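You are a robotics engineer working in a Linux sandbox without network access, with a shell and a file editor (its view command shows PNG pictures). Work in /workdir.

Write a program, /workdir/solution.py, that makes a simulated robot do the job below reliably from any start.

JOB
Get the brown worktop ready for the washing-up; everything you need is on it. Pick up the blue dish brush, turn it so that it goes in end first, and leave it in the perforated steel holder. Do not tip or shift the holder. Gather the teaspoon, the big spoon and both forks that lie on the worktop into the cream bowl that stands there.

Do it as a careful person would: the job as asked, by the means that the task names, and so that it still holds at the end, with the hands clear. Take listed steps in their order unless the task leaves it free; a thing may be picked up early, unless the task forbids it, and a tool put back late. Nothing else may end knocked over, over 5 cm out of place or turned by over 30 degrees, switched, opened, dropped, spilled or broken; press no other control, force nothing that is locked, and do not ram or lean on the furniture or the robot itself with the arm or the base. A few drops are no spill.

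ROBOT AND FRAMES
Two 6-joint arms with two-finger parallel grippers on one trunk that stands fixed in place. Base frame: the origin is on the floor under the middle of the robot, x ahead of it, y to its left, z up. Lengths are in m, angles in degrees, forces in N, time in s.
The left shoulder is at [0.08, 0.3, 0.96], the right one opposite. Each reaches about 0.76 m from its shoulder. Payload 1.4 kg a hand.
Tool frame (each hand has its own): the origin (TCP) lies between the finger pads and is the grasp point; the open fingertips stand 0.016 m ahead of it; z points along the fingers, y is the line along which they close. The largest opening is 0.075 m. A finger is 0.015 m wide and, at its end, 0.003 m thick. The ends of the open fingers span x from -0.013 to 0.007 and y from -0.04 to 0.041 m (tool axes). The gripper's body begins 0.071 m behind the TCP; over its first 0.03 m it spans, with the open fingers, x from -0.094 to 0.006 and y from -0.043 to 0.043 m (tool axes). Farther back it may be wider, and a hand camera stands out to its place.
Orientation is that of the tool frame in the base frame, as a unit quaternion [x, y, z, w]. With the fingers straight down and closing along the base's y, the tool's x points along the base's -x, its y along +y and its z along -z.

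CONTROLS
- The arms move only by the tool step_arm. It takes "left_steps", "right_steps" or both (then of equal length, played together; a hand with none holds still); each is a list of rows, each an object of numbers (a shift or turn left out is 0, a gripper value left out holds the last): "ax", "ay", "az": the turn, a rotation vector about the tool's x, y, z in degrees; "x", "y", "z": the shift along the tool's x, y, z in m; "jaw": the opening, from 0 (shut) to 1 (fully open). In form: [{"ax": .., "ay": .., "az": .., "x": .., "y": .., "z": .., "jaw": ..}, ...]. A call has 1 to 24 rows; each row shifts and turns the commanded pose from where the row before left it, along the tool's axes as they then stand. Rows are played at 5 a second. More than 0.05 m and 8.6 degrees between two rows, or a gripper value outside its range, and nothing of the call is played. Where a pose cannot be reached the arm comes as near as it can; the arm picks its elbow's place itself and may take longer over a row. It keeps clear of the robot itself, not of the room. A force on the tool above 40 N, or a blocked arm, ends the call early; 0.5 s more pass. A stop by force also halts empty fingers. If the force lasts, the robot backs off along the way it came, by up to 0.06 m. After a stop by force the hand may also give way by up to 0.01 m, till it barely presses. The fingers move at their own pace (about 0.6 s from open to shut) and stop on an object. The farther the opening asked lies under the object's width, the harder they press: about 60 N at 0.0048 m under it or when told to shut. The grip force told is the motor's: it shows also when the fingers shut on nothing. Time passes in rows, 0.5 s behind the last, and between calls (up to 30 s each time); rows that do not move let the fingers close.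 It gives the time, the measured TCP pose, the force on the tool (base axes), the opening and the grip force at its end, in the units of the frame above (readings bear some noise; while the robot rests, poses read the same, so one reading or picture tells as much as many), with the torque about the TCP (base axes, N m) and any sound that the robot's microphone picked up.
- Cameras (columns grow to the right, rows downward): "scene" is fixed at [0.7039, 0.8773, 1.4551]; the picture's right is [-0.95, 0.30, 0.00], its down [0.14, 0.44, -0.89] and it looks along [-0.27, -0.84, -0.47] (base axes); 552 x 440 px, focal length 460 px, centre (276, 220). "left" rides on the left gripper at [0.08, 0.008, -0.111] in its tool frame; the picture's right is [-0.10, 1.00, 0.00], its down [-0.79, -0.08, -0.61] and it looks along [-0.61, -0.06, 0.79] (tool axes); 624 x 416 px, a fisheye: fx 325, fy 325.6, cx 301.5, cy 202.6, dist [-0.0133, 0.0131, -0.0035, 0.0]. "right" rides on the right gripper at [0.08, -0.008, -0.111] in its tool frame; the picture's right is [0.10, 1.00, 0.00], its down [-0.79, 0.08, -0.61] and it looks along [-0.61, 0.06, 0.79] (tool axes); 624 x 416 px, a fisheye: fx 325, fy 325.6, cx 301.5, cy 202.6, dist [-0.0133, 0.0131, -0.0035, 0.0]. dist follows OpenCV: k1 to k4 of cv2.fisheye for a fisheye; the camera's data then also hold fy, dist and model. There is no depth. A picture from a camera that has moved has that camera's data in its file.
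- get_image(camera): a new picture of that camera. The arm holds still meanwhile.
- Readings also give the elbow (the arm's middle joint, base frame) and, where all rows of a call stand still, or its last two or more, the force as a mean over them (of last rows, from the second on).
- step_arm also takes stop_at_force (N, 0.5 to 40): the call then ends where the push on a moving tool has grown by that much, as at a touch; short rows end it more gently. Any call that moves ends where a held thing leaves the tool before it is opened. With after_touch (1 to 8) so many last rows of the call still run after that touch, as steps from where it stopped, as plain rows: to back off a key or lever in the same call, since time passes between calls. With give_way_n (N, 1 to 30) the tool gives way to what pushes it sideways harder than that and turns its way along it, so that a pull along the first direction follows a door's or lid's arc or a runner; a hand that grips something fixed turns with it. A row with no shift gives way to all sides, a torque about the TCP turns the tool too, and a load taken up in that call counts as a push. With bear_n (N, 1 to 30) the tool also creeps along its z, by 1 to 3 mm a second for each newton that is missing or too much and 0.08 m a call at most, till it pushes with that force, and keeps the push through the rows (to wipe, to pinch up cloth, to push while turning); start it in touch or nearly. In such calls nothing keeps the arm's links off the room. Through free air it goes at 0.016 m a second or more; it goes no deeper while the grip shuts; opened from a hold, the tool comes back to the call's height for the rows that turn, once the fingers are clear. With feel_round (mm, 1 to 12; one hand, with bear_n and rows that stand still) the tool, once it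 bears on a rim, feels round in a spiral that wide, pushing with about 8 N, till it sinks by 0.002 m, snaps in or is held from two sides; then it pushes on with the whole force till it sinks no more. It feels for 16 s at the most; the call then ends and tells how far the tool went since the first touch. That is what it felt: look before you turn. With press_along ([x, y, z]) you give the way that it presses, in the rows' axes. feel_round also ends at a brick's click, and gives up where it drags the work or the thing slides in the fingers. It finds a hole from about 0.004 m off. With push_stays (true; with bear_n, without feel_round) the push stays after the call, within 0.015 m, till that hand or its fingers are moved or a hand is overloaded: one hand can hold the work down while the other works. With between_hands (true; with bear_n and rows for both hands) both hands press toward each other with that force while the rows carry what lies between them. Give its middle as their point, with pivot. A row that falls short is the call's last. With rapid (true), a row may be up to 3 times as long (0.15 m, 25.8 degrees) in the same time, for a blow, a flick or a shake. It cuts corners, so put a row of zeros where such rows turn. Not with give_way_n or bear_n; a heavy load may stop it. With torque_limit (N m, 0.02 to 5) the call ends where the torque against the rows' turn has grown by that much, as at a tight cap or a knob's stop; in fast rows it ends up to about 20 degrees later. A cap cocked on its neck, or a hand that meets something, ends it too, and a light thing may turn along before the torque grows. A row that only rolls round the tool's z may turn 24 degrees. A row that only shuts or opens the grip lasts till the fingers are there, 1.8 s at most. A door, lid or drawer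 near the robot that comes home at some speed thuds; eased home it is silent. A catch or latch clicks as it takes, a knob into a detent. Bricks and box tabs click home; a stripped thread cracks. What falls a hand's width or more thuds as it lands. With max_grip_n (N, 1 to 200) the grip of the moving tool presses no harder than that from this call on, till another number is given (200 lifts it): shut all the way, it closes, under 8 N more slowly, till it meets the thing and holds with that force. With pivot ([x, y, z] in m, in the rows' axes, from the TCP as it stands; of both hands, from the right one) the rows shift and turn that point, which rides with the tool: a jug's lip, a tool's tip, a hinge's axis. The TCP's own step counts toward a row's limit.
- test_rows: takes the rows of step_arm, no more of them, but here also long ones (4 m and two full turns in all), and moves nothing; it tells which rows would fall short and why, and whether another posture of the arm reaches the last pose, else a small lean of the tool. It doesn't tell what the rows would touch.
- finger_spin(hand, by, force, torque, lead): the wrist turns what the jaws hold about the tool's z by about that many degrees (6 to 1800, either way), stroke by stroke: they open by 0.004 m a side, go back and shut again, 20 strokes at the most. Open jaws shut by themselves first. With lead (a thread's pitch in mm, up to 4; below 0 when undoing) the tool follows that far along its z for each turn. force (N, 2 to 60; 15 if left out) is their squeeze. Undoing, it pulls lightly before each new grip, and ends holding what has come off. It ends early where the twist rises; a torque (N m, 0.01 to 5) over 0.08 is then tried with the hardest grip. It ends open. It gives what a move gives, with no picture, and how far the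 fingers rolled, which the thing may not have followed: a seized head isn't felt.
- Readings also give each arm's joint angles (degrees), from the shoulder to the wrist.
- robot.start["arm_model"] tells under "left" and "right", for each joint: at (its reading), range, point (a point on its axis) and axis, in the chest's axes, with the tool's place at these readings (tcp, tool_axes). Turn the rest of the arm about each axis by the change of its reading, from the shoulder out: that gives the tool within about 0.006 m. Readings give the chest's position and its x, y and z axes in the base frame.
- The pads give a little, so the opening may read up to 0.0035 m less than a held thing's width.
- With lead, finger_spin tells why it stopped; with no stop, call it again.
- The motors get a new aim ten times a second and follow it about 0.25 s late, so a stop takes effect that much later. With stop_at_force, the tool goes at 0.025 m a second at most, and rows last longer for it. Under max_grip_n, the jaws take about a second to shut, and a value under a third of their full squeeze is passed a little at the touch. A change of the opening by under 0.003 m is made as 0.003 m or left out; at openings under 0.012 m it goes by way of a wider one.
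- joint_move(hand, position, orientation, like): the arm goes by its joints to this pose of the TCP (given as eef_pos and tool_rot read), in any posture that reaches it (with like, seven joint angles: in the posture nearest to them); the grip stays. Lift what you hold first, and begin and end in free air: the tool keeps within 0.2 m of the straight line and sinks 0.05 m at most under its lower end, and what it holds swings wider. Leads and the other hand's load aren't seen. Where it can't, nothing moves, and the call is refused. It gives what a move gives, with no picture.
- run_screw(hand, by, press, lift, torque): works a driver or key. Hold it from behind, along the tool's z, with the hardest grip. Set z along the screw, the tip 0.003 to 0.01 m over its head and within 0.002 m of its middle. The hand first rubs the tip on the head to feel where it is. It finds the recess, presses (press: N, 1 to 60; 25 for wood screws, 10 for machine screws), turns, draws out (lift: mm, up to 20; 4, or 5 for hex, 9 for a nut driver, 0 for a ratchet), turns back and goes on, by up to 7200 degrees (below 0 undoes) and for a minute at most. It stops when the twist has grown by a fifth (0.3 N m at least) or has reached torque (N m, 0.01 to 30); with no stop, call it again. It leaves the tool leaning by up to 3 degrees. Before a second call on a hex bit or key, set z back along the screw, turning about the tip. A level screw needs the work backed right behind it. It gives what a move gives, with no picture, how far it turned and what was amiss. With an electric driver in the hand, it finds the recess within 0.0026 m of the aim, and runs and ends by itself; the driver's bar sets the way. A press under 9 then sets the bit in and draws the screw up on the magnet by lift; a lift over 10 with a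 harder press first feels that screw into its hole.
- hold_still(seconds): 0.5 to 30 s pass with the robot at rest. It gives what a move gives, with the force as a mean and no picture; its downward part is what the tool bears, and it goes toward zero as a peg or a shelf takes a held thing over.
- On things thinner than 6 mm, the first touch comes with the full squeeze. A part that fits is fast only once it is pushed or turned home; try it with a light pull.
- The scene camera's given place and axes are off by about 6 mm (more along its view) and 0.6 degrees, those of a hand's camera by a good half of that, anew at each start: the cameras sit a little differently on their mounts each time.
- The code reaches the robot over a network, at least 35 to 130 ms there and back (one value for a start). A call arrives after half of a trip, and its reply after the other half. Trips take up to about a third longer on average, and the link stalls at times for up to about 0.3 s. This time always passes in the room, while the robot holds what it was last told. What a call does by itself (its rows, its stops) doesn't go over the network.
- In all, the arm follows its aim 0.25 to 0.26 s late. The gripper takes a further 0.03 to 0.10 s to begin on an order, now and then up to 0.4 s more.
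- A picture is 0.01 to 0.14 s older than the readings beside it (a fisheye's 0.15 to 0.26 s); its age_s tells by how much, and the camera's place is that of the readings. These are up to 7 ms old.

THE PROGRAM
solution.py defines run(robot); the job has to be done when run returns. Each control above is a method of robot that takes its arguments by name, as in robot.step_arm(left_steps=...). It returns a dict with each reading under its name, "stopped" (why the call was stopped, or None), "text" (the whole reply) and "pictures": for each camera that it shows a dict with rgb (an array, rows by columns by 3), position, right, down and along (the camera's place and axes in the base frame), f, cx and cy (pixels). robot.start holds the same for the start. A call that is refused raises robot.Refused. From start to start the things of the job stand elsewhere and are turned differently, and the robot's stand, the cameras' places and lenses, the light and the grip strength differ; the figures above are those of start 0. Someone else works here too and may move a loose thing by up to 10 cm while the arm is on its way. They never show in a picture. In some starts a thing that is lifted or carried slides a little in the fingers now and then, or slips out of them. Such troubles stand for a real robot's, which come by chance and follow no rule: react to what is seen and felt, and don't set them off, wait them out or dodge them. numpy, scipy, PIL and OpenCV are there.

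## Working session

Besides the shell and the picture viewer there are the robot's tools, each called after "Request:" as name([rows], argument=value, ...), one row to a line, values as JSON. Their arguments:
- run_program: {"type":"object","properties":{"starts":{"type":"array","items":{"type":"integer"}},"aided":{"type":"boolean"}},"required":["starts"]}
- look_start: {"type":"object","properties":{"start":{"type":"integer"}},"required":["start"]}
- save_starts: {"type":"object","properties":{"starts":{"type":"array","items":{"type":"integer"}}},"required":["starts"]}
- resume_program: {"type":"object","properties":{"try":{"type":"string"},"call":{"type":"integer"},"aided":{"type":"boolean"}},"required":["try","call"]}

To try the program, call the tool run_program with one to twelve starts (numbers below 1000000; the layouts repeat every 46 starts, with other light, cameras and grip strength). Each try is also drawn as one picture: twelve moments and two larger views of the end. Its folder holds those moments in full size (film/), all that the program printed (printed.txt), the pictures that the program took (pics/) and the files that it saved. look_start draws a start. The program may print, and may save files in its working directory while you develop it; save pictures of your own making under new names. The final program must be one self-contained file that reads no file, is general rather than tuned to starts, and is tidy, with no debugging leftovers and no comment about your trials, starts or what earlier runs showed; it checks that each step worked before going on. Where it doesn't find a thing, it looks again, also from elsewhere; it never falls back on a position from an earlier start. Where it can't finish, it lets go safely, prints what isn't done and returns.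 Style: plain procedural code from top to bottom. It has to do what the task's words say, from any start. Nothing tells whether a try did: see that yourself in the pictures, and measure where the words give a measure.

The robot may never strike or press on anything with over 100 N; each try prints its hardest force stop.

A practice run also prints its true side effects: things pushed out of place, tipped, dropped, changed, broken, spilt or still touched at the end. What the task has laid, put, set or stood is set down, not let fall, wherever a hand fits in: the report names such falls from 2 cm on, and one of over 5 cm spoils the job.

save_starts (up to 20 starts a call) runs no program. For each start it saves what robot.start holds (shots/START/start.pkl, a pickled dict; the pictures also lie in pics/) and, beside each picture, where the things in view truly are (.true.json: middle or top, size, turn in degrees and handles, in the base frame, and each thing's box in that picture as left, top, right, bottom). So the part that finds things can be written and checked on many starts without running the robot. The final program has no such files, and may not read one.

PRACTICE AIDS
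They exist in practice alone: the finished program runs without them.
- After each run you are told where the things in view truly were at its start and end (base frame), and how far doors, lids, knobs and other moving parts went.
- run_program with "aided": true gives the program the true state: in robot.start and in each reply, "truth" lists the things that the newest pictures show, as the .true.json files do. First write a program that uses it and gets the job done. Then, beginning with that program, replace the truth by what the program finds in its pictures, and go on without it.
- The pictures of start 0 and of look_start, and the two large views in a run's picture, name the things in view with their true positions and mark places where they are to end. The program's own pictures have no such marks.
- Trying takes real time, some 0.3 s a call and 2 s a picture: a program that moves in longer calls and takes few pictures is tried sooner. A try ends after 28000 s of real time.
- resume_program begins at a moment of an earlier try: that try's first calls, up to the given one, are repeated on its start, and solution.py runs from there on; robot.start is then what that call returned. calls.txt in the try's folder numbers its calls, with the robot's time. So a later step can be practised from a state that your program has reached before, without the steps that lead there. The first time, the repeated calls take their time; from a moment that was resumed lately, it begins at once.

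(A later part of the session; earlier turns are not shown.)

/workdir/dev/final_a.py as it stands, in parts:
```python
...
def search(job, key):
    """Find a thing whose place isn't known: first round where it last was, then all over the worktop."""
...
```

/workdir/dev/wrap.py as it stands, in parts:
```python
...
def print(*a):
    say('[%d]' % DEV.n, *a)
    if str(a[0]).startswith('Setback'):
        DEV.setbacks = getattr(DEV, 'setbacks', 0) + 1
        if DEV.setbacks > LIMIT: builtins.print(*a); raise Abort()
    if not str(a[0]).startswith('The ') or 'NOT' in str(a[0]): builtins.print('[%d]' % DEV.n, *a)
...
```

Request:
run_program(starts=[190,192,195,196,198,199,203,205,209,211,217,221])

```text
start 190: the program ran to its end; ended at 474 s after 261 calls; force stops 0; side effects: none; picture: runs/021_start190/film.png
truly, at the start (base frame, m): dish brush middle [0.55, -0.41, 0.868], turned 0.0 degrees; cutlery holder top [0.731, -0.259, 0.852], turned -43.0 degrees; teaspoon middle [0.439, -0.233, 0.855], turned 116.0 degrees; bowl top [0.526, -0.049, 0.863], turned 5.0 degrees; spoon middle [0.481, -0.349, 0.857], turned -180.0 degrees; fork middle [0.62, 0.076, 0.859], turned -5.0 degrees; fork middle [0.477, 0.177, 0.859], turned -159.0 degrees; salt shaker middle [0.69, 0.283, 0.892], turned -90.0 degrees; white caddy middle [0.537, 0.335, 0.575], turned -69.0 degrees; bowl middle [0.526, -0.049, 0.879], turned 5.0 degrees; cutlery drawer middle [0.59, 0.274, 0.564], slid to 0.0 (shut 0.0, open 0.3)
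truly, at the end (base frame, m): dish brush middle [0.74, -0.233, 0.955], turned 54.0 degrees; teaspoon middle [0.532, -0.03, 0.891], turned -78.0 degrees; bowl top [0.526, -0.049, 0.863], turned 5.0 degrees; spoon middle [0.563, -0.032, 0.899], turned -153.0 degrees; fork middle [0.509, -0.029, 0.908], turned -75.0 degrees; fork middle [0.554, -0.066, 0.904], turned 152.0 degrees
truly, parts that move: cutlery drawer slides from 0 (shut) to 300 (open) mm: 0 at the start, 0 to 0 on the way, 0 at the end; sliding worktop slides from 0 (shut) to 305 (open) mm: 0 at the start, 0 to 0 on the way, 0 at the end; narrow seat headrest slides from 0 (shut) to 60 (open) mm: -0 at the start, -0 to -0 on the way, -0 at the end; passenger headrest slides from 0 (shut) to 60 (open) mm: -0 at the start, -0 to -0 on the way, -0 at the end; plate drawer slides from 0 (shut) to 300 (open) mm: 0 at the start, 0 to 0 on the way, 0 at the end
The brush is in the holder.
The teaspoon is in the bowl.
The big spoon is in the bowl.
The first fork is in the bowl.
The second fork is in the bowl.

start 192: the program ran to its end; ended at 411 s after 233 calls; force stops 0; side effects: none; picture: runs/021_start192/film.png
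truly, at the start (base frame, m): dish brush middle [0.5, -0.31, 0.868], turned 0.0 degrees; cutlery holder top [0.662, -0.087, 0.852], turned -9.0 degrees; teaspoon middle [0.416, -0.184, 0.855], turned 7.0 degrees; bowl top [0.424, 0.042, 0.863], turned 72.0 degrees; spoon middle [0.463, -0.245, 0.857], turned 4.0 degrees; fork middle [0.519, 0.21, 0.859], turned 4.0 degrees; fork middle [0.478, 0.379, 0.859], turned -139.0 degrees; bowl middle [0.424, 0.042, 0.879], turned 72.0 degrees; salt shaker middle [0.64, 0.447, 0.892], turned -90.0 degrees; sliding worktop middle [0.547, -0.06, 0.837], slid to 0.0 (shut 0.0, open 0.305); cutlery holder middle [0.662, -0.087, 0.922], turned -9.0 degrees; cutlery drawer middle [0.54, 0.374, 0.564], slid to 0.0 (shut 0.0, open 0.3)
truly, at the end (base frame, m): dish brush middle [0.686, -0.079, 0.954], turned 16.0 degrees; teaspoon middle [0.413, 0.048, 0.892], turned -35.0 degrees; bowl top [0.424, 0.044, 0.863], turned 72.0 degrees; spoon middle [0.398, 0.02, 0.9], turned 47.0 degrees; fork middle [0.437, 0.067, 0.907], turned -102.0 degrees; fork middle [0.443, 0.042, 0.911], turned 179.0 degrees; salt shaker middle [0.64, 0.447, 0.892], turned -90.0 degrees; bowl middle [0.424, 0.044, 0.879], turned 72.0 degrees
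truly, parts that move: sliding worktop slides from 0 (shut) to 305 (open) mm: 0 at the start, 0 to 0 on the way, 0 at the end; cutlery drawer slides from 0 (shut) to 300 (open) mm: 0 at the start, 0 to 0 on the way, 0 at the end; passenger headrest slides from 0 (shut) to 60 (open) mm: -0 at the start, -0 to -0 on the way, -0 at the end; narrow seat headrest slides from 0 (shut) to 60 (open) mm: -0 at the start, -0 to -0 on the way, -0 at the end; plate drawer slides from 0 (shut) to 300 (open) mm: 0 at the start, 0 to 0 on the way, 0 at the end
The brush is in the holder.
The teaspoon is in the bowl.
The big spoon is in the bowl.
The first fork is in the bowl.
The second fork is in the bowl.

start 195: the program ran to its end; ended at 436 s after 238 calls; force stops 0; side effects: none; picture: runs/021_start195/film.png
truly, at the start (base frame, m): dish brush middle [0.5, -0.36, 0.868], turned 0.0 degrees; cutlery holder top [0.57, -0.19, 0.852], turned -90.0 degrees; teaspoon middle [0.407, -0.199, 0.855], turned 13.0 degrees; bowl top [0.512, -0.022, 0.863], turned -95.0 degrees; spoon middle [0.47, -0.285, 0.857], turned 0.0 degrees; fork middle [0.529, 0.126, 0.859], turned 11.0 degrees; fork middle [0.471, 0.437, 0.859], turned 56.0 degrees; salt shaker middle [0.599, 0.44, 0.892], turned -90.0 degrees; bowl middle [0.512, -0.022, 0.879], turned -95.0 degrees; cutlery drawer middle [0.54, 0.324, 0.564], slid to 0.0 (shut 0.0, open 0.3); bowl middle [0.468, 0.029, 0.6], turned -90.0 degrees; bowl middle [0.468, 0.011, 0.6], turned -91.0 degrees; sliding worktop middle [0.547, -0.11, 0.837], slid to 0.0 (shut 0.0, open 0.305)
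truly, at the end (base frame, m): dish brush middle [0.595, -0.177, 0.955], turned 7.0 degrees; teaspoon middle [0.504, -0.033, 0.892], turned 97.0 degrees; bowl top [0.512, -0.022, 0.863], turned -95.0 degrees; spoon middle [0.476, -0.031, 0.899], turned 16.0 degrees; fork middle [0.489, -0.038, 0.905], turned 30.0 degrees; fork middle [0.493, -0.006, 0.907], turned -39.0 degrees; salt shaker middle [0.599, 0.44, 0.892], turned -90.0 degrees; cutlery holder middle [0.57, -0.19, 0.922], turned -90.0 degrees
truly, parts that move: cutlery drawer slides from 0 (shut) to 300 (open) mm: 0 at the start, 0 to 0 on the way, 0 at the end; sliding worktop slides from 0 (shut) to 305 (open) mm: 0 at the start, 0 to 0.1 on the way, 0.1 at the end; narrow seat headrest slides from 0 (shut) to 60 (open) mm: -0 at the start, -0 to -0 on the way, -0 at the end; passenger headrest slides from 0 (shut) to 60 (open) mm: -0 at the start, -0 to -0 on the way, -0 at the end; plate drawer slides from 0 (shut) to 300 (open) mm: 0 at the start, 0 to 0 on the way, 0 at the end; cool box lid turns from 0 (shut) to 93 (open) degrees: -0 at the start, -0 to -0 on the way, -0 at the end
The brush is in the holder.
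The teaspoon is in the bowl.
The big spoon is in the bowl.
The first fork is in the bowl.
The second fork is in the bowl.

start 196: the program ran to its end; ended at 478 s after 273 calls; force stops 0; side effects: none; picture: runs/021_start196/film.png
truly, at the start (base frame, m): dish brush middle [0.5, -0.41, 0.868], turned 0.0 degrees; cutlery holder top [0.667, -0.282, 0.852], turned 83.0 degrees; teaspoon middle [0.412, -0.239, 0.855], turned -178.0 degrees; bowl top [0.533, -0.067, 0.863], turned 3.0 degrees; spoon middle [0.477, -0.321, 0.857], turned -171.0 degrees; fork middle [0.515, 0.064, 0.859], turned 2.0 degrees; fork middle [0.41, 0.307, 0.859], turned 5.0 degrees; salt shaker middle [0.581, 0.39, 0.892], turned -90.0 degrees; cutlery drawer middle [0.54, 0.274, 0.564], slid to 0.0 (shut 0.0, open 0.3); bowl middle [0.533, -0.067, 0.879], turned 3.0 degrees; bowl middle [0.468, -0.021, 0.6], turned -90.0 degrees
truly, at the end (base frame, m): dish brush middle [0.694, -0.275, 0.954], turned -6.0 degrees; teaspoon middle [0.533, -0.047, 0.891], turned -62.0 degrees; bowl top [0.533, -0.067, 0.863], turned 3.0 degrees; spoon middle [0.569, -0.05, 0.899], turned -159.0 degrees; fork middle [0.504, -0.054, 0.906], turned -36.0 degrees; fork middle [0.516, -0.095, 0.913], turned 63.0 degrees; salt shaker middle [0.581, 0.39, 0.892], turned -90.0 degrees; sliding worktop middle [0.547, -0.16, 0.837], slid to 0.0 (shut 0.0, open 0.305); cutlery holder middle [0.667, -0.282, 0.922], turned 83.0 degrees
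truly, parts that move: cutlery drawer slides from 0 (shut) to 300 (open) mm: 0 at the start, 0 to 0 on the way, 0 at the end; sliding worktop slides from 0 (shut) to 305 (open) mm: 0 at the start, 0 to 0 on the way, 0 at the end; narrow seat headrest slides from 0 (shut) to 60 (open) mm: -0 at the start, -0 to -0 on the way, -0 at the end; passenger headrest slides from 0 (shut) to 60 (open) mm: -0 at the start, -0 to -0 on the way, -0 at the end; plate drawer slides from 0 (shut) to 300 (open) mm: 0 at the start, 0 to 0 on the way, 0 at the end
Setback: the second fork isn't in the fingers.
The brush is in the holder.
The teaspoon is in the bowl.
The big spoon is in the bowl.
The first fork is in the bowl.
The second fork is in the bowl.

start 198: the program ran to its end; ended at 420 s after 235 calls; force stops 0; side effects: none; picture: runs/021_start198/film.png
truly, at the start (base frame, m): dish brush middle [0.476, -0.481, 0.868], turned 168.0 degrees; cutlery holder top [0.57, -0.29, 0.852], turned -90.0 degrees; teaspoon middle [0.415, -0.32, 0.855], turned 15.0 degrees; bowl top [0.452, -0.106, 0.863], turned 17.0 degrees; spoon middle [0.47, -0.385, 0.857], turned 0.0 degrees; fork middle [0.622, -0.018, 0.859], turned -71.0 degrees; fork middle [0.399, 0.183, 0.859], turned 104.0 degrees; salt shaker middle [0.64, 0.257, 0.892], turned -90.0 degrees; white caddy middle [0.487, 0.285, 0.575], turned -69.0 degrees; cutlery drawer middle [0.54, 0.224, 0.564], slid to 0.0 (shut 0.0, open 0.3); bowl middle [0.452, -0.106, 0.879], turned 17.0 degrees
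truly, at the end (base frame, m): dish brush middle [0.566, -0.262, 0.954], turned 77.0 degrees; teaspoon middle [0.436, -0.114, 0.89], turned 43.0 degrees; bowl top [0.452, -0.106, 0.863], turned 17.0 degrees; spoon middle [0.41, -0.111, 0.899], turned -9.0 degrees; fork middle [0.461, -0.129, 0.908], turned 101.0 degrees; fork middle [0.473, -0.126, 0.906], turned 136.0 degrees; cutlery holder middle [0.57, -0.29, 0.922], turned -90.0 degrees; bowl middle [0.452, -0.106, 0.879], turned 17.0 degrees; sliding worktop middle [0.547, -0.21, 0.837], slid to 0.0 (shut 0.0, open 0.305); salt shaker middle [0.64, 0.257, 0.892], turned -90.0 degrees
truly, parts that move: cutlery drawer slides from 0 (shut) to 300 (open) mm: 0 at the start, 0 to 0 on the way, 0 at the end; sliding worktop slides from 0 (shut) to 305 (open) mm: 0 at the start, 0 to 0 on the way, 0 at the end; narrow seat headrest slides from 0 (shut) to 60 (open) mm: -0 at the start, -0 to -0 on the way, -0 at the end; passenger headrest slides from 0 (shut) to 60 (open) mm: -0 at the start, -0 to -0 on the way, -0 at the end; plate drawer slides from 0 (shut) to 300 (open) mm: 0 at the start, 0 to 0 on the way, 0 at the end
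The brush is in the holder.
The teaspoon is in the bowl.
The big spoon is in the bowl.
The first fork is in the bowl.
The second fork is in the bowl.

start 199: the program ran to its end; ended at 502 s after 282 calls; force stops 0; side effects: none; picture: runs/021_start199/film.png
truly, at the start (base frame, m): dish brush middle [0.55, -0.436, 0.868], turned 170.0 degrees; cutlery holder top [0.656, -0.214, 0.852], turned -3.0 degrees; teaspoon middle [0.505, -0.214, 0.855], turned -173.0 degrees; bowl top [0.592, -0.046, 0.863], turned -96.0 degrees; spoon middle [0.48, -0.3, 0.857], turned 18.0 degrees; fork middle [0.542, 0.096, 0.859], turned 171.0 degrees; fork middle [0.555, 0.195, 0.859], turned 13.0 degrees; white caddy middle [0.537, 0.335, 0.575], turned -69.0 degrees; salt shaker middle [0.747, 0.39, 0.892], turned -90.0 degrees; cutlery drawer middle [0.59, 0.274, 0.564], slid to 0.0 (shut 0.0, open 0.3); bowl middle [0.592, -0.046, 0.879], turned -96.0 degrees
truly, at the end (base frame, m): dish brush middle [0.64, -0.192, 0.955], turned 106.0 degrees; teaspoon middle [0.594, -0.042, 0.892], turned -159.0 degrees; bowl top [0.589, -0.047, 0.863], turned -95.0 degrees; spoon middle [0.546, -0.047, 0.899], turned -14.0 degrees; fork middle [0.606, -0.066, 0.907], turned 119.0 degrees; fork middle [0.561, -0.033, 0.906], turned -45.0 degrees; cutlery holder middle [0.656, -0.214, 0.922], turned -3.0 degrees
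truly, parts that move: cutlery drawer slides from 0 (shut) to 300 (open) mm: 0 at the start, 0 to 0 on the way, 0 at the end; sliding worktop slides from 0 (shut) to 305 (open) mm: 0 at the start, 0 to 0 on the way, 0 at the end; narrow seat headrest slides from 0 (shut) to 60 (open) mm: -0 at the start, -0 to -0 on the way, -0 at the end; passenger headrest slides from 0 (shut) to 60 (open) mm: -0 at the start, -0 to -0 on the way, -0 at the end; plate drawer slides from 0 (shut) to 300 (open) mm: 0 at the start, 0 to 0 on the way, 0 at the end
The brush is in the holder.
The teaspoon is in the bowl.
The big spoon is in the bowl.
The first fork is in the bowl.
The second fork is in the bowl.

start 203: the program ran to its end; ended at 444 s after 248 calls; force stops 0; side effects: none; picture: runs/021_start203/film.png
truly, at the start (base frame, m): dish brush middle [0.496, -0.49, 0.868], turned -169.0 degrees; cutlery holder top [0.682, -0.237, 0.852], turned 154.0 degrees; teaspoon middle [0.465, -0.288, 0.855], turned 155.0 degrees; bowl top [0.493, -0.134, 0.863], turned -85.0 degrees; spoon middle [0.417, -0.384, 0.857], turned 2.0 degrees; fork middle [0.595, 0.052, 0.859], turned -176.0 degrees; fork middle [0.491, 0.195, 0.859], turned -97.0 degrees; salt shaker middle [0.64, 0.371, 0.892], turned -90.0 degrees; cutlery drawer middle [0.54, 0.224, 0.564], slid to 0.0 (shut 0.0, open 0.3); bowl middle [0.493, -0.134, 0.879], turned -85.0 degrees
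truly, at the end (base frame, m): dish brush middle [0.677, -0.262, 0.954], turned -91.0 degrees; teaspoon middle [0.499, -0.127, 0.891], turned -152.0 degrees; bowl top [0.492, -0.134, 0.863], turned -84.0 degrees; spoon middle [0.451, -0.138, 0.899], turned -8.0 degrees; fork middle [0.503, -0.153, 0.909], turned 129.0 degrees; fork middle [0.509, -0.116, 0.908], turned -117.0 degrees; bowl middle [0.492, -0.134, 0.879], turned -84.0 degrees; sliding worktop middle [0.547, -0.21, 0.837], slid to 0.0 (shut 0.0, open 0.305); salt shaker middle [0.64, 0.371, 0.892], turned -90.0 degrees
truly, parts that move: cutlery drawer slides from 0 (shut) to 300 (open) mm: 0 at the start, 0 to 0 on the way, 0 at the end; sliding worktop slides from 0 (shut) to 305 (open) mm: 0 at the start, 0 to 0 on the way, 0 at the end; narrow seat headrest slides from 0 (shut) to 60 (open) mm: -0 at the start, -0 to -0 on the way, -0 at the end; passenger headrest slides from 0 (shut) to 60 (open) mm: -0 at the start, -0 to -0 on the way, -0 at the end; plate drawer slides from 0 (shut) to 300 (open) mm: 0 at the start, 0 to 0 on the way, 0 at the end
The brush is in the holder.
The teaspoon is in the bowl.
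The big spoon is in the bowl.
The first fork is in the bowl.
The second fork is in the bowl.

start 205: the program ran to its end; ended at 450 s after 266 calls; force stops 0; side effects: none; picture: runs/021_start205/film.png
truly, at the start (base frame, m): dish brush middle [0.533, -0.393, 0.868], turned 175.0 degrees; cutlery holder top [0.694, -0.255, 0.852], turned -175.0 degrees; teaspoon middle [0.42, -0.137, 0.855], turned 176.0 degrees; bowl top [0.437, 0.005, 0.863], turned 76.0 degrees; spoon middle [0.49, -0.277, 0.857], turned 23.0 degrees; fork middle [0.503, 0.16, 0.859], turned -175.0 degrees; fork middle [0.462, 0.311, 0.859], turned -127.0 degrees; salt shaker middle [0.64, 0.337, 0.892], turned -90.0 degrees; bowl middle [0.437, 0.005, 0.879], turned 76.0 degrees; cutlery drawer middle [0.54, 0.324, 0.564], slid to 0.0 (shut 0.0, open 0.3); bowl middle [0.468, 0.029, 0.6], turned -90.0 degrees; bowl middle [0.468, 0.011, 0.6], turned -91.0 degrees; sliding worktop middle [0.547, -0.11, 0.837], slid to 0.0 (shut 0.0, open 0.305)
truly, at the end (base frame, m): dish brush middle [0.688, -0.282, 0.955], turned -90.0 degrees; teaspoon middle [0.448, 0.017, 0.891], turned -142.0 degrees; bowl top [0.437, 0.005, 0.863], turned 77.0 degrees; spoon middle [0.396, -0.011, 0.899], turned 7.0 degrees; fork middle [0.457, -0.011, 0.907], turned 144.0 degrees; fork middle [0.454, -0.017, 0.905], turned 133.0 degrees; salt shaker middle [0.64, 0.337, 0.892], turned -90.0 degrees
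truly, parts that move: cutlery drawer slides from 0 (shut) to 300 (open) mm: 0 at the start, 0 to 0 on the way, 0 at the end; sliding worktop slides from 0 (shut) to 305 (open) mm: 0 at the start, 0 to 0 on the way, 0 at the end; narrow seat headrest slides from 0 (shut) to 60 (open) mm: -0 at the start, -0 to -0 on the way, -0 at the end; passenger headrest slides from 0 (shut) to 60 (open) mm: -0 at the start, -0 to -0 on the way, -0 at the end; plate drawer slides from 0 (shut) to 300 (open) mm: 0 at the start, 0 to 0 on the way, 0 at the end
Setback: the brush isn't in the fingers.
The brush is in the holder.
The teaspoon is in the bowl.
The big spoon is in the bowl.
The first fork is in the bowl.
The second fork is in the bowl.

start 209: the program ran to its end; ended at 440 s after 251 calls; force stops 0; side effects: none; picture: runs/021_start209/film.png
truly, at the start (base frame, m): dish brush middle [0.549, -0.437, 0.868], turned -6.0 degrees; cutlery holder top [0.699, -0.217, 0.852], turned -82.0 degrees; teaspoon middle [0.453, -0.243, 0.855], turned 156.0 degrees; bowl top [0.488, -0.066, 0.863], turned 96.0 degrees; spoon middle [0.47, -0.335, 0.857], turned 0.0 degrees; fork middle [0.571, 0.087, 0.859], turned -11.0 degrees; fork middle [0.412, 0.368, 0.859], turned 117.0 degrees; salt shaker middle [0.64, 0.42, 0.892], turned -90.0 degrees; cutlery drawer middle [0.54, 0.274, 0.564], slid to 0.0 (shut 0.0, open 0.3); bowl middle [0.488, -0.066, 0.879], turned 96.0 degrees; bowl middle [0.468, -0.021, 0.6], turned -90.0 degrees
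truly, at the end (base frame, m): dish brush middle [0.715, -0.195, 0.954], turned 44.0 degrees; teaspoon middle [0.497, -0.046, 0.89], turned -137.0 degrees; bowl top [0.489, -0.063, 0.863], turned 97.0 degrees; spoon middle [0.45, -0.06, 0.899], turned -9.0 degrees; fork middle [0.468, -0.044, 0.906], turned -65.0 degrees; fork middle [0.511, -0.079, 0.906], turned 134.0 degrees; salt shaker middle [0.64, 0.42, 0.892], turned -90.0 degrees; sliding worktop middle [0.547, -0.16, 0.837], slid to 0.0 (shut 0.0, open 0.305); bowl middle [0.489, -0.063, 0.879], turned 97.0 degrees
truly, parts that move: cutlery drawer slides from 0 (shut) to 300 (open) mm: 0 at the start, 0 to 0 on the way, 0 at the end; sliding worktop slides from 0 (shut) to 305 (open) mm: 0 at the start, 0 to 0 on the way, 0 at the end; narrow seat headrest slides from 0 (shut) to 60 (open) mm: -0 at the start, -0 to -0 on the way, -0 at the end; passenger headrest slides from 0 (shut) to 60 (open) mm: -0 at the start, -0 to -0 on the way, -0 at the end; plate drawer slides from 0 (shut) to 300 (open) mm: 0 at the start, 0 to 0 on the way, 0 at the end; cool box lid turns from 0 (shut) to 93 (open) degrees: -0 at the start, -0 to -0 on the way, -0 at the end
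The brush is in the holder.
The teaspoon is in the bowl.
The big spoon is in the bowl.
The first fork is in the bowl.
The second fork is in the bowl.

start 211: the program ran to its end; ended at 445 s after 253 calls; force stops 0; side effects: none; picture: runs/021_start211/film.png
truly, at the start (base frame, m): dish brush middle [0.5, -0.36, 0.868], turned 0.0 degrees; cutlery holder top [0.667, -0.247, 0.852], turned 78.0 degrees; teaspoon middle [0.4, -0.154, 0.855], turned -163.0 degrees; bowl top [0.585, -0.003, 0.863], turned 80.0 degrees; spoon middle [0.471, -0.301, 0.857], turned -179.0 degrees; fork middle [0.5, 0.13, 0.859], turned 0.0 degrees; fork middle [0.505, 0.334, 0.859], turned 106.0 degrees; salt shaker middle [0.64, 0.332, 0.892], turned -90.0 degrees; cutlery drawer middle [0.54, 0.324, 0.564], slid to 0.0 (shut 0.0, open 0.3); bowl middle [0.585, -0.003, 0.879], turned 80.0 degrees; bowl middle [0.468, 0.029, 0.6], turned -90.0 degrees; bowl middle [0.468, 0.011, 0.6], turned -91.0 degrees; sliding worktop middle [0.547, -0.11, 0.837], slid to 0.0 (shut 0.0, open 0.305); bowl rack middle [0.468, 0.035, 0.552], turned -90.0 degrees
truly, at the end (base frame, m): dish brush middle [0.69, -0.233, 0.954], turned 13.0 degrees; teaspoon middle [0.582, 0.017, 0.891], turned -56.0 degrees; bowl top [0.585, -0.003, 0.863], turned 80.0 degrees; spoon middle [0.618, 0.017, 0.898], turned -147.0 degrees; fork middle [0.596, 0.021, 0.906], turned -113.0 degrees; fork middle [0.602, 0.024, 0.904], turned -133.0 degrees; salt shaker middle [0.64, 0.332, 0.892], turned -90.0 degrees; cutlery holder middle [0.667, -0.247, 0.922], turned 78.0 degrees; sliding worktop middle [0.547, -0.111, 0.837], slid to 0.0001 (shut 0.0, open 0.305)
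truly, parts that move: cutlery drawer slides from 0 (shut) to 300 (open) mm: 0 at the start, 0 to 0 on the way, 0 at the end; sliding worktop slides from 0 (shut) to 305 (open) mm: 0 at the start, 0 to 0.1 on the way, 0.1 at the end; narrow seat headrest slides from 0 (shut) to 60 (open) mm: -0 at the start, -0 to -0 on the way, -0 at the end; passenger headrest slides from 0 (shut) to 60 (open) mm: -0 at the start, -0 to -0 on the way, -0 at the end; plate drawer slides from 0 (shut) to 300 (open) mm: 0 at the start, 0 to 0 on the way, 0 at the end
The brush is in the holder.
The teaspoon is in the bowl.
The big spoon is in the bowl.
The first fork is in the bowl.
The second fork is in the bowl.

start 217: the program ran to its end; ended at 421 s after 246 calls; force stops 0; side effects: none; picture: runs/021_start217/film.png
truly, at the start (base frame, m): dish brush middle [0.565, -0.402, 0.868], turned 3.0 degrees; cutlery holder top [0.717, -0.242, 0.852], turned -170.0 degrees; teaspoon middle [0.497, -0.165, 0.855], turned -147.0 degrees; bowl top [0.478, 0.017, 0.863], turned -107.0 degrees; spoon middle [0.514, -0.282, 0.857], turned 1.0 degrees; fork middle [0.642, 0.105, 0.859], turned 78.0 degrees; fork middle [0.521, 0.337, 0.859], turned -132.0 degrees; salt shaker middle [0.637, 0.44, 0.892], turned -90.0 degrees; bowl middle [0.478, 0.017, 0.879], turned -107.0 degrees; cutlery drawer middle [0.59, 0.324, 0.564], slid to 0.0 (shut 0.0, open 0.3); bowl middle [0.518, 0.029, 0.6], turned -90.0 degrees; bowl middle [0.518, 0.011, 0.6], turned -91.0 degrees
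truly, at the end (base frame, m): dish brush middle [0.727, -0.217, 0.954], turned 53.0 degrees; cutlery holder top [0.717, -0.242, 0.852], turned -170.0 degrees; teaspoon middle [0.483, 0.024, 0.892], turned -138.0 degrees; bowl top [0.478, 0.017, 0.863], turned -108.0 degrees; spoon middle [0.435, 0.007, 0.899], turned -1.0 degrees; fork middle [0.452, -0.002, 0.908], turned 61.0 degrees; fork middle [0.454, -0.007, 0.905], turned 73.0 degrees; salt shaker middle [0.637, 0.44, 0.892], turned -90.0 degrees
truly, parts that move: cutlery drawer slides from 0 (shut) to 300 (open) mm: 0 at the start, 0 to 0 on the way, 0 at the end; sliding worktop slides from 0 (shut) to 305 (open) mm: 0 at the start, 0 to 0 on the way, 0 at the end; narrow seat headrest slides from 0 (shut) to 60 (open) mm: -0 at the start, -0 to -0 on the way, -0 at the end; passenger headrest slides from 0 (shut) to 60 (open) mm: -0 at the start, -0 to -0 on the way, -0 at the end; plate drawer slides from 0 (shut) to 300 (open) mm: 0 at the start, 0 to 0 on the way, 0 at the end
The brush is in the holder.
The teaspoon is in the bowl.
The big spoon is in the bowl.
The first fork is in the bowl.
The second fork is in the bowl.

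start 221: the program ran to its end; ended at 567 s after 332 calls; force stops 0; side effects: none; picture: runs/021_start221/film.png
truly, at the start (base frame, m): dish brush middle [0.5, -0.377, 0.868], turned 2.0 degrees; cutlery holder top [0.62, -0.19, 0.852], turned -90.0 degrees; teaspoon middle [0.444, -0.199, 0.855], turned -32.0 degrees; bowl top [0.565, -0.021, 0.863], turned -1.0 degrees; spoon middle [0.531, -0.286, 0.857], turned 0.0 degrees; fork middle [0.55, 0.13, 0.859], turned 0.0 degrees; fork middle [0.616, 0.298, 0.859], turned -131.0 degrees; bowl middle [0.565, -0.021, 0.879], turned -1.0 degrees; cutlery drawer middle [0.59, 0.324, 0.564], slid to 0.0 (shut 0.0, open 0.3); salt shaker middle [0.759, 0.44, 0.892], turned -90.0 degrees; bowl middle [0.518, 0.029, 0.6], turned -90.0 degrees; bowl middle [0.518, 0.011, 0.6], turned -91.0 degrees
truly, at the end (base frame, m): dish brush middle [0.645, -0.18, 0.954], turned 12.0 degrees; cutlery holder top [0.62, -0.19, 0.852], turned -90.0 degrees; teaspoon middle [0.556, -0.042, 0.891], turned 97.0 degrees; bowl top [0.565, -0.021, 0.863], turned -1.0 degrees; spoon middle [0.523, -0.028, 0.9], turned 32.0 degrees; fork middle [0.539, -0.005, 0.904], turned -28.0 degrees; fork middle [0.586, -0.012, 0.909], turned -152.0 degrees; cutlery holder middle [0.62, -0.19, 0.922], turned -90.0 degrees
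truly, parts that move: cutlery drawer slides from 0 (shut) to 300 (open) mm: 0 at the start, 0 to 0 on the way, 0 at the end; sliding worktop slides from 0 (shut) to 305 (open) mm: 0 at the start, 0 to 0 on the way, 0 at the end; narrow seat headrest slides from 0 (shut) to 60 (open) mm: -0 at the start, -0 to -0 on the way, -0 at the end; passenger headrest slides from 0 (shut) to 60 (open) mm: -0 at the start, -0 to -0 on the way, -0 at the end; plate drawer slides from 0 (shut) to 300 (open) mm: 0 at the start, 0 to 0 on the way, 0 at the end
Setback: the big spoon isn't in the fingers.
Setback: the big spoon isn't in the fingers.
Setback: the second fork isn't in the fingers.
The brush is in the holder.
The teaspoon is in the bowl.
The big spoon is in the bowl.
The first fork is in the bowl.
The second fork is in the bowl.
```

View /workdir/runs/021_start221/film.png

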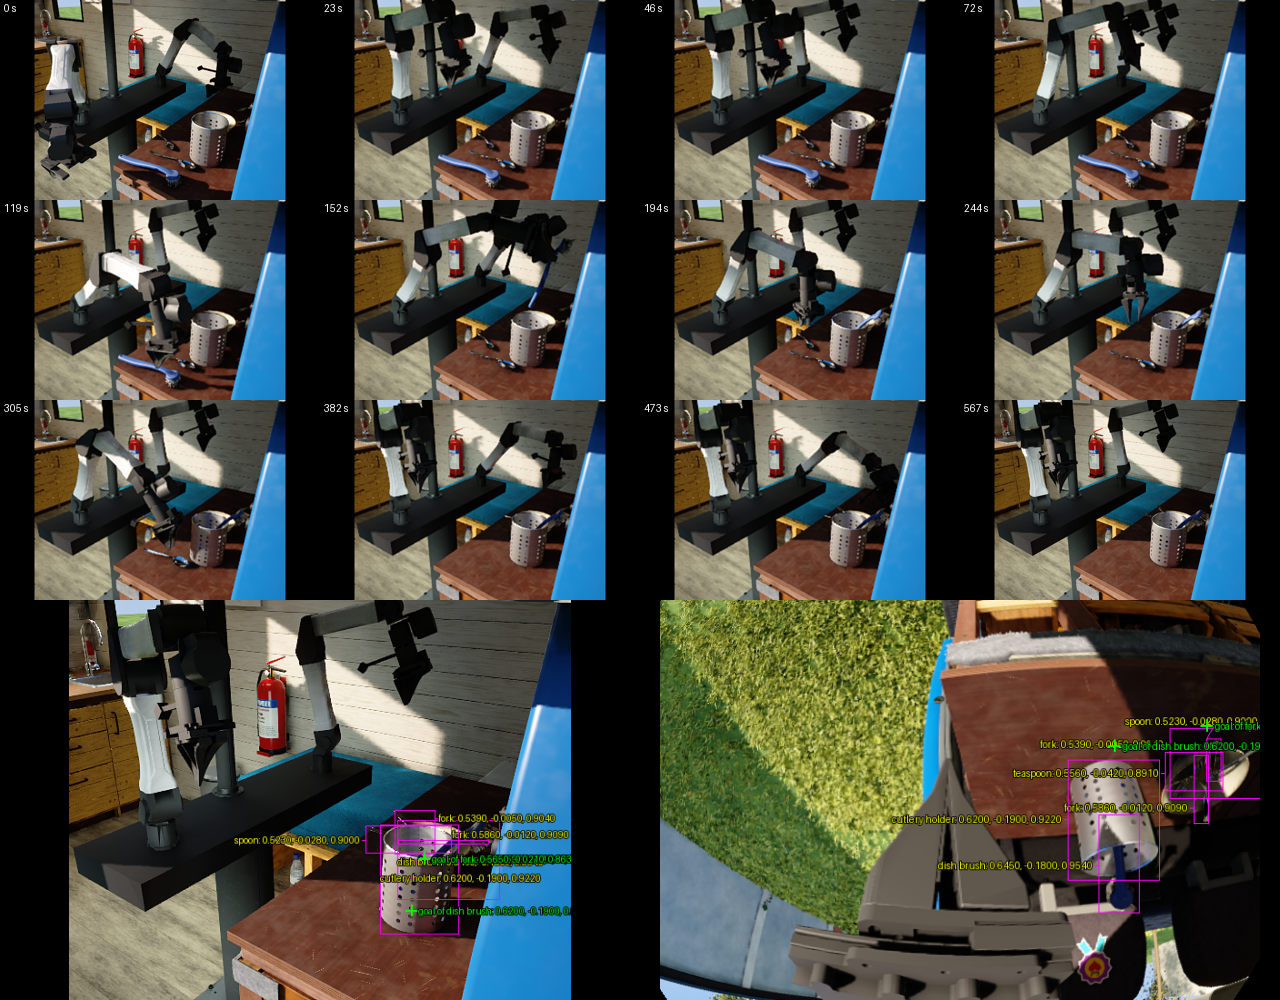

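```bash
cd /workdir/runs; ls 021_start221 021_start221/film; ls 021_start221/pics | tail -4; for s in 196 205 221; do echo == $s; grep -n -i "left the\|thud\|stopped\|heard\|sound" 021_start$s/calls.txt | cut -c1-200 | head; done; sed -n 100,104p 021_start221/calls.txt | cut -c1-200
```

```text
021_start221:
calls.txt
film
film.png
pics
printed.txt
solution.py

021_start221/film:
00_0s.png
01_23s.png
02_46s.png
03_72s.png
04_119s.png
05_152s.png
06_194s.png
07_244s.png
08_305s.png
09_382s.png
10_473s.png
11_567s.png
370_right.json
370_right.png
373_right.json
373_right.png
== 196
== 205
== 221
100 177.1 s step_arm
101 178.2 s hold_still
102 178.3 s get_image
103 182.6 s step_arm
104 183.6 s hold_still
```

```bash
cd /workdir/runs; python3 - <<'E'
import glob,cv2,numpy as np,os,re
ims=[]
for d in sorted(glob.glob('021_*')):
    f=[x for x in glob.glob(d+'/pics/*.png')+glob.glob(d+'/film/*.png') if re.search(r'/\d+_(left|right)\.png',x)]
    f.sort(key=lambda x:int(os.path.basename(x).split('_')[0]))
    if not f: print(d,'none'); continue
    im=cv2.imread(f[-1]); im=np.uint8(255*(im/255)**.7); im=cv2.resize(im[30:370,110:510],None,fx=.8,fy=.8,interpolation=cv2.INTER_AREA)
    cv2.putText(im,d[-3:],(4,18),0,.6,(0,255,255),2); ims.append(im)
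cv2.imwrite('/workdir/view/a.png',np.vstack([np.hstack(ims[i:i+4]) for i in range(0,12,4)]))
E
```

```text
(no output)
```

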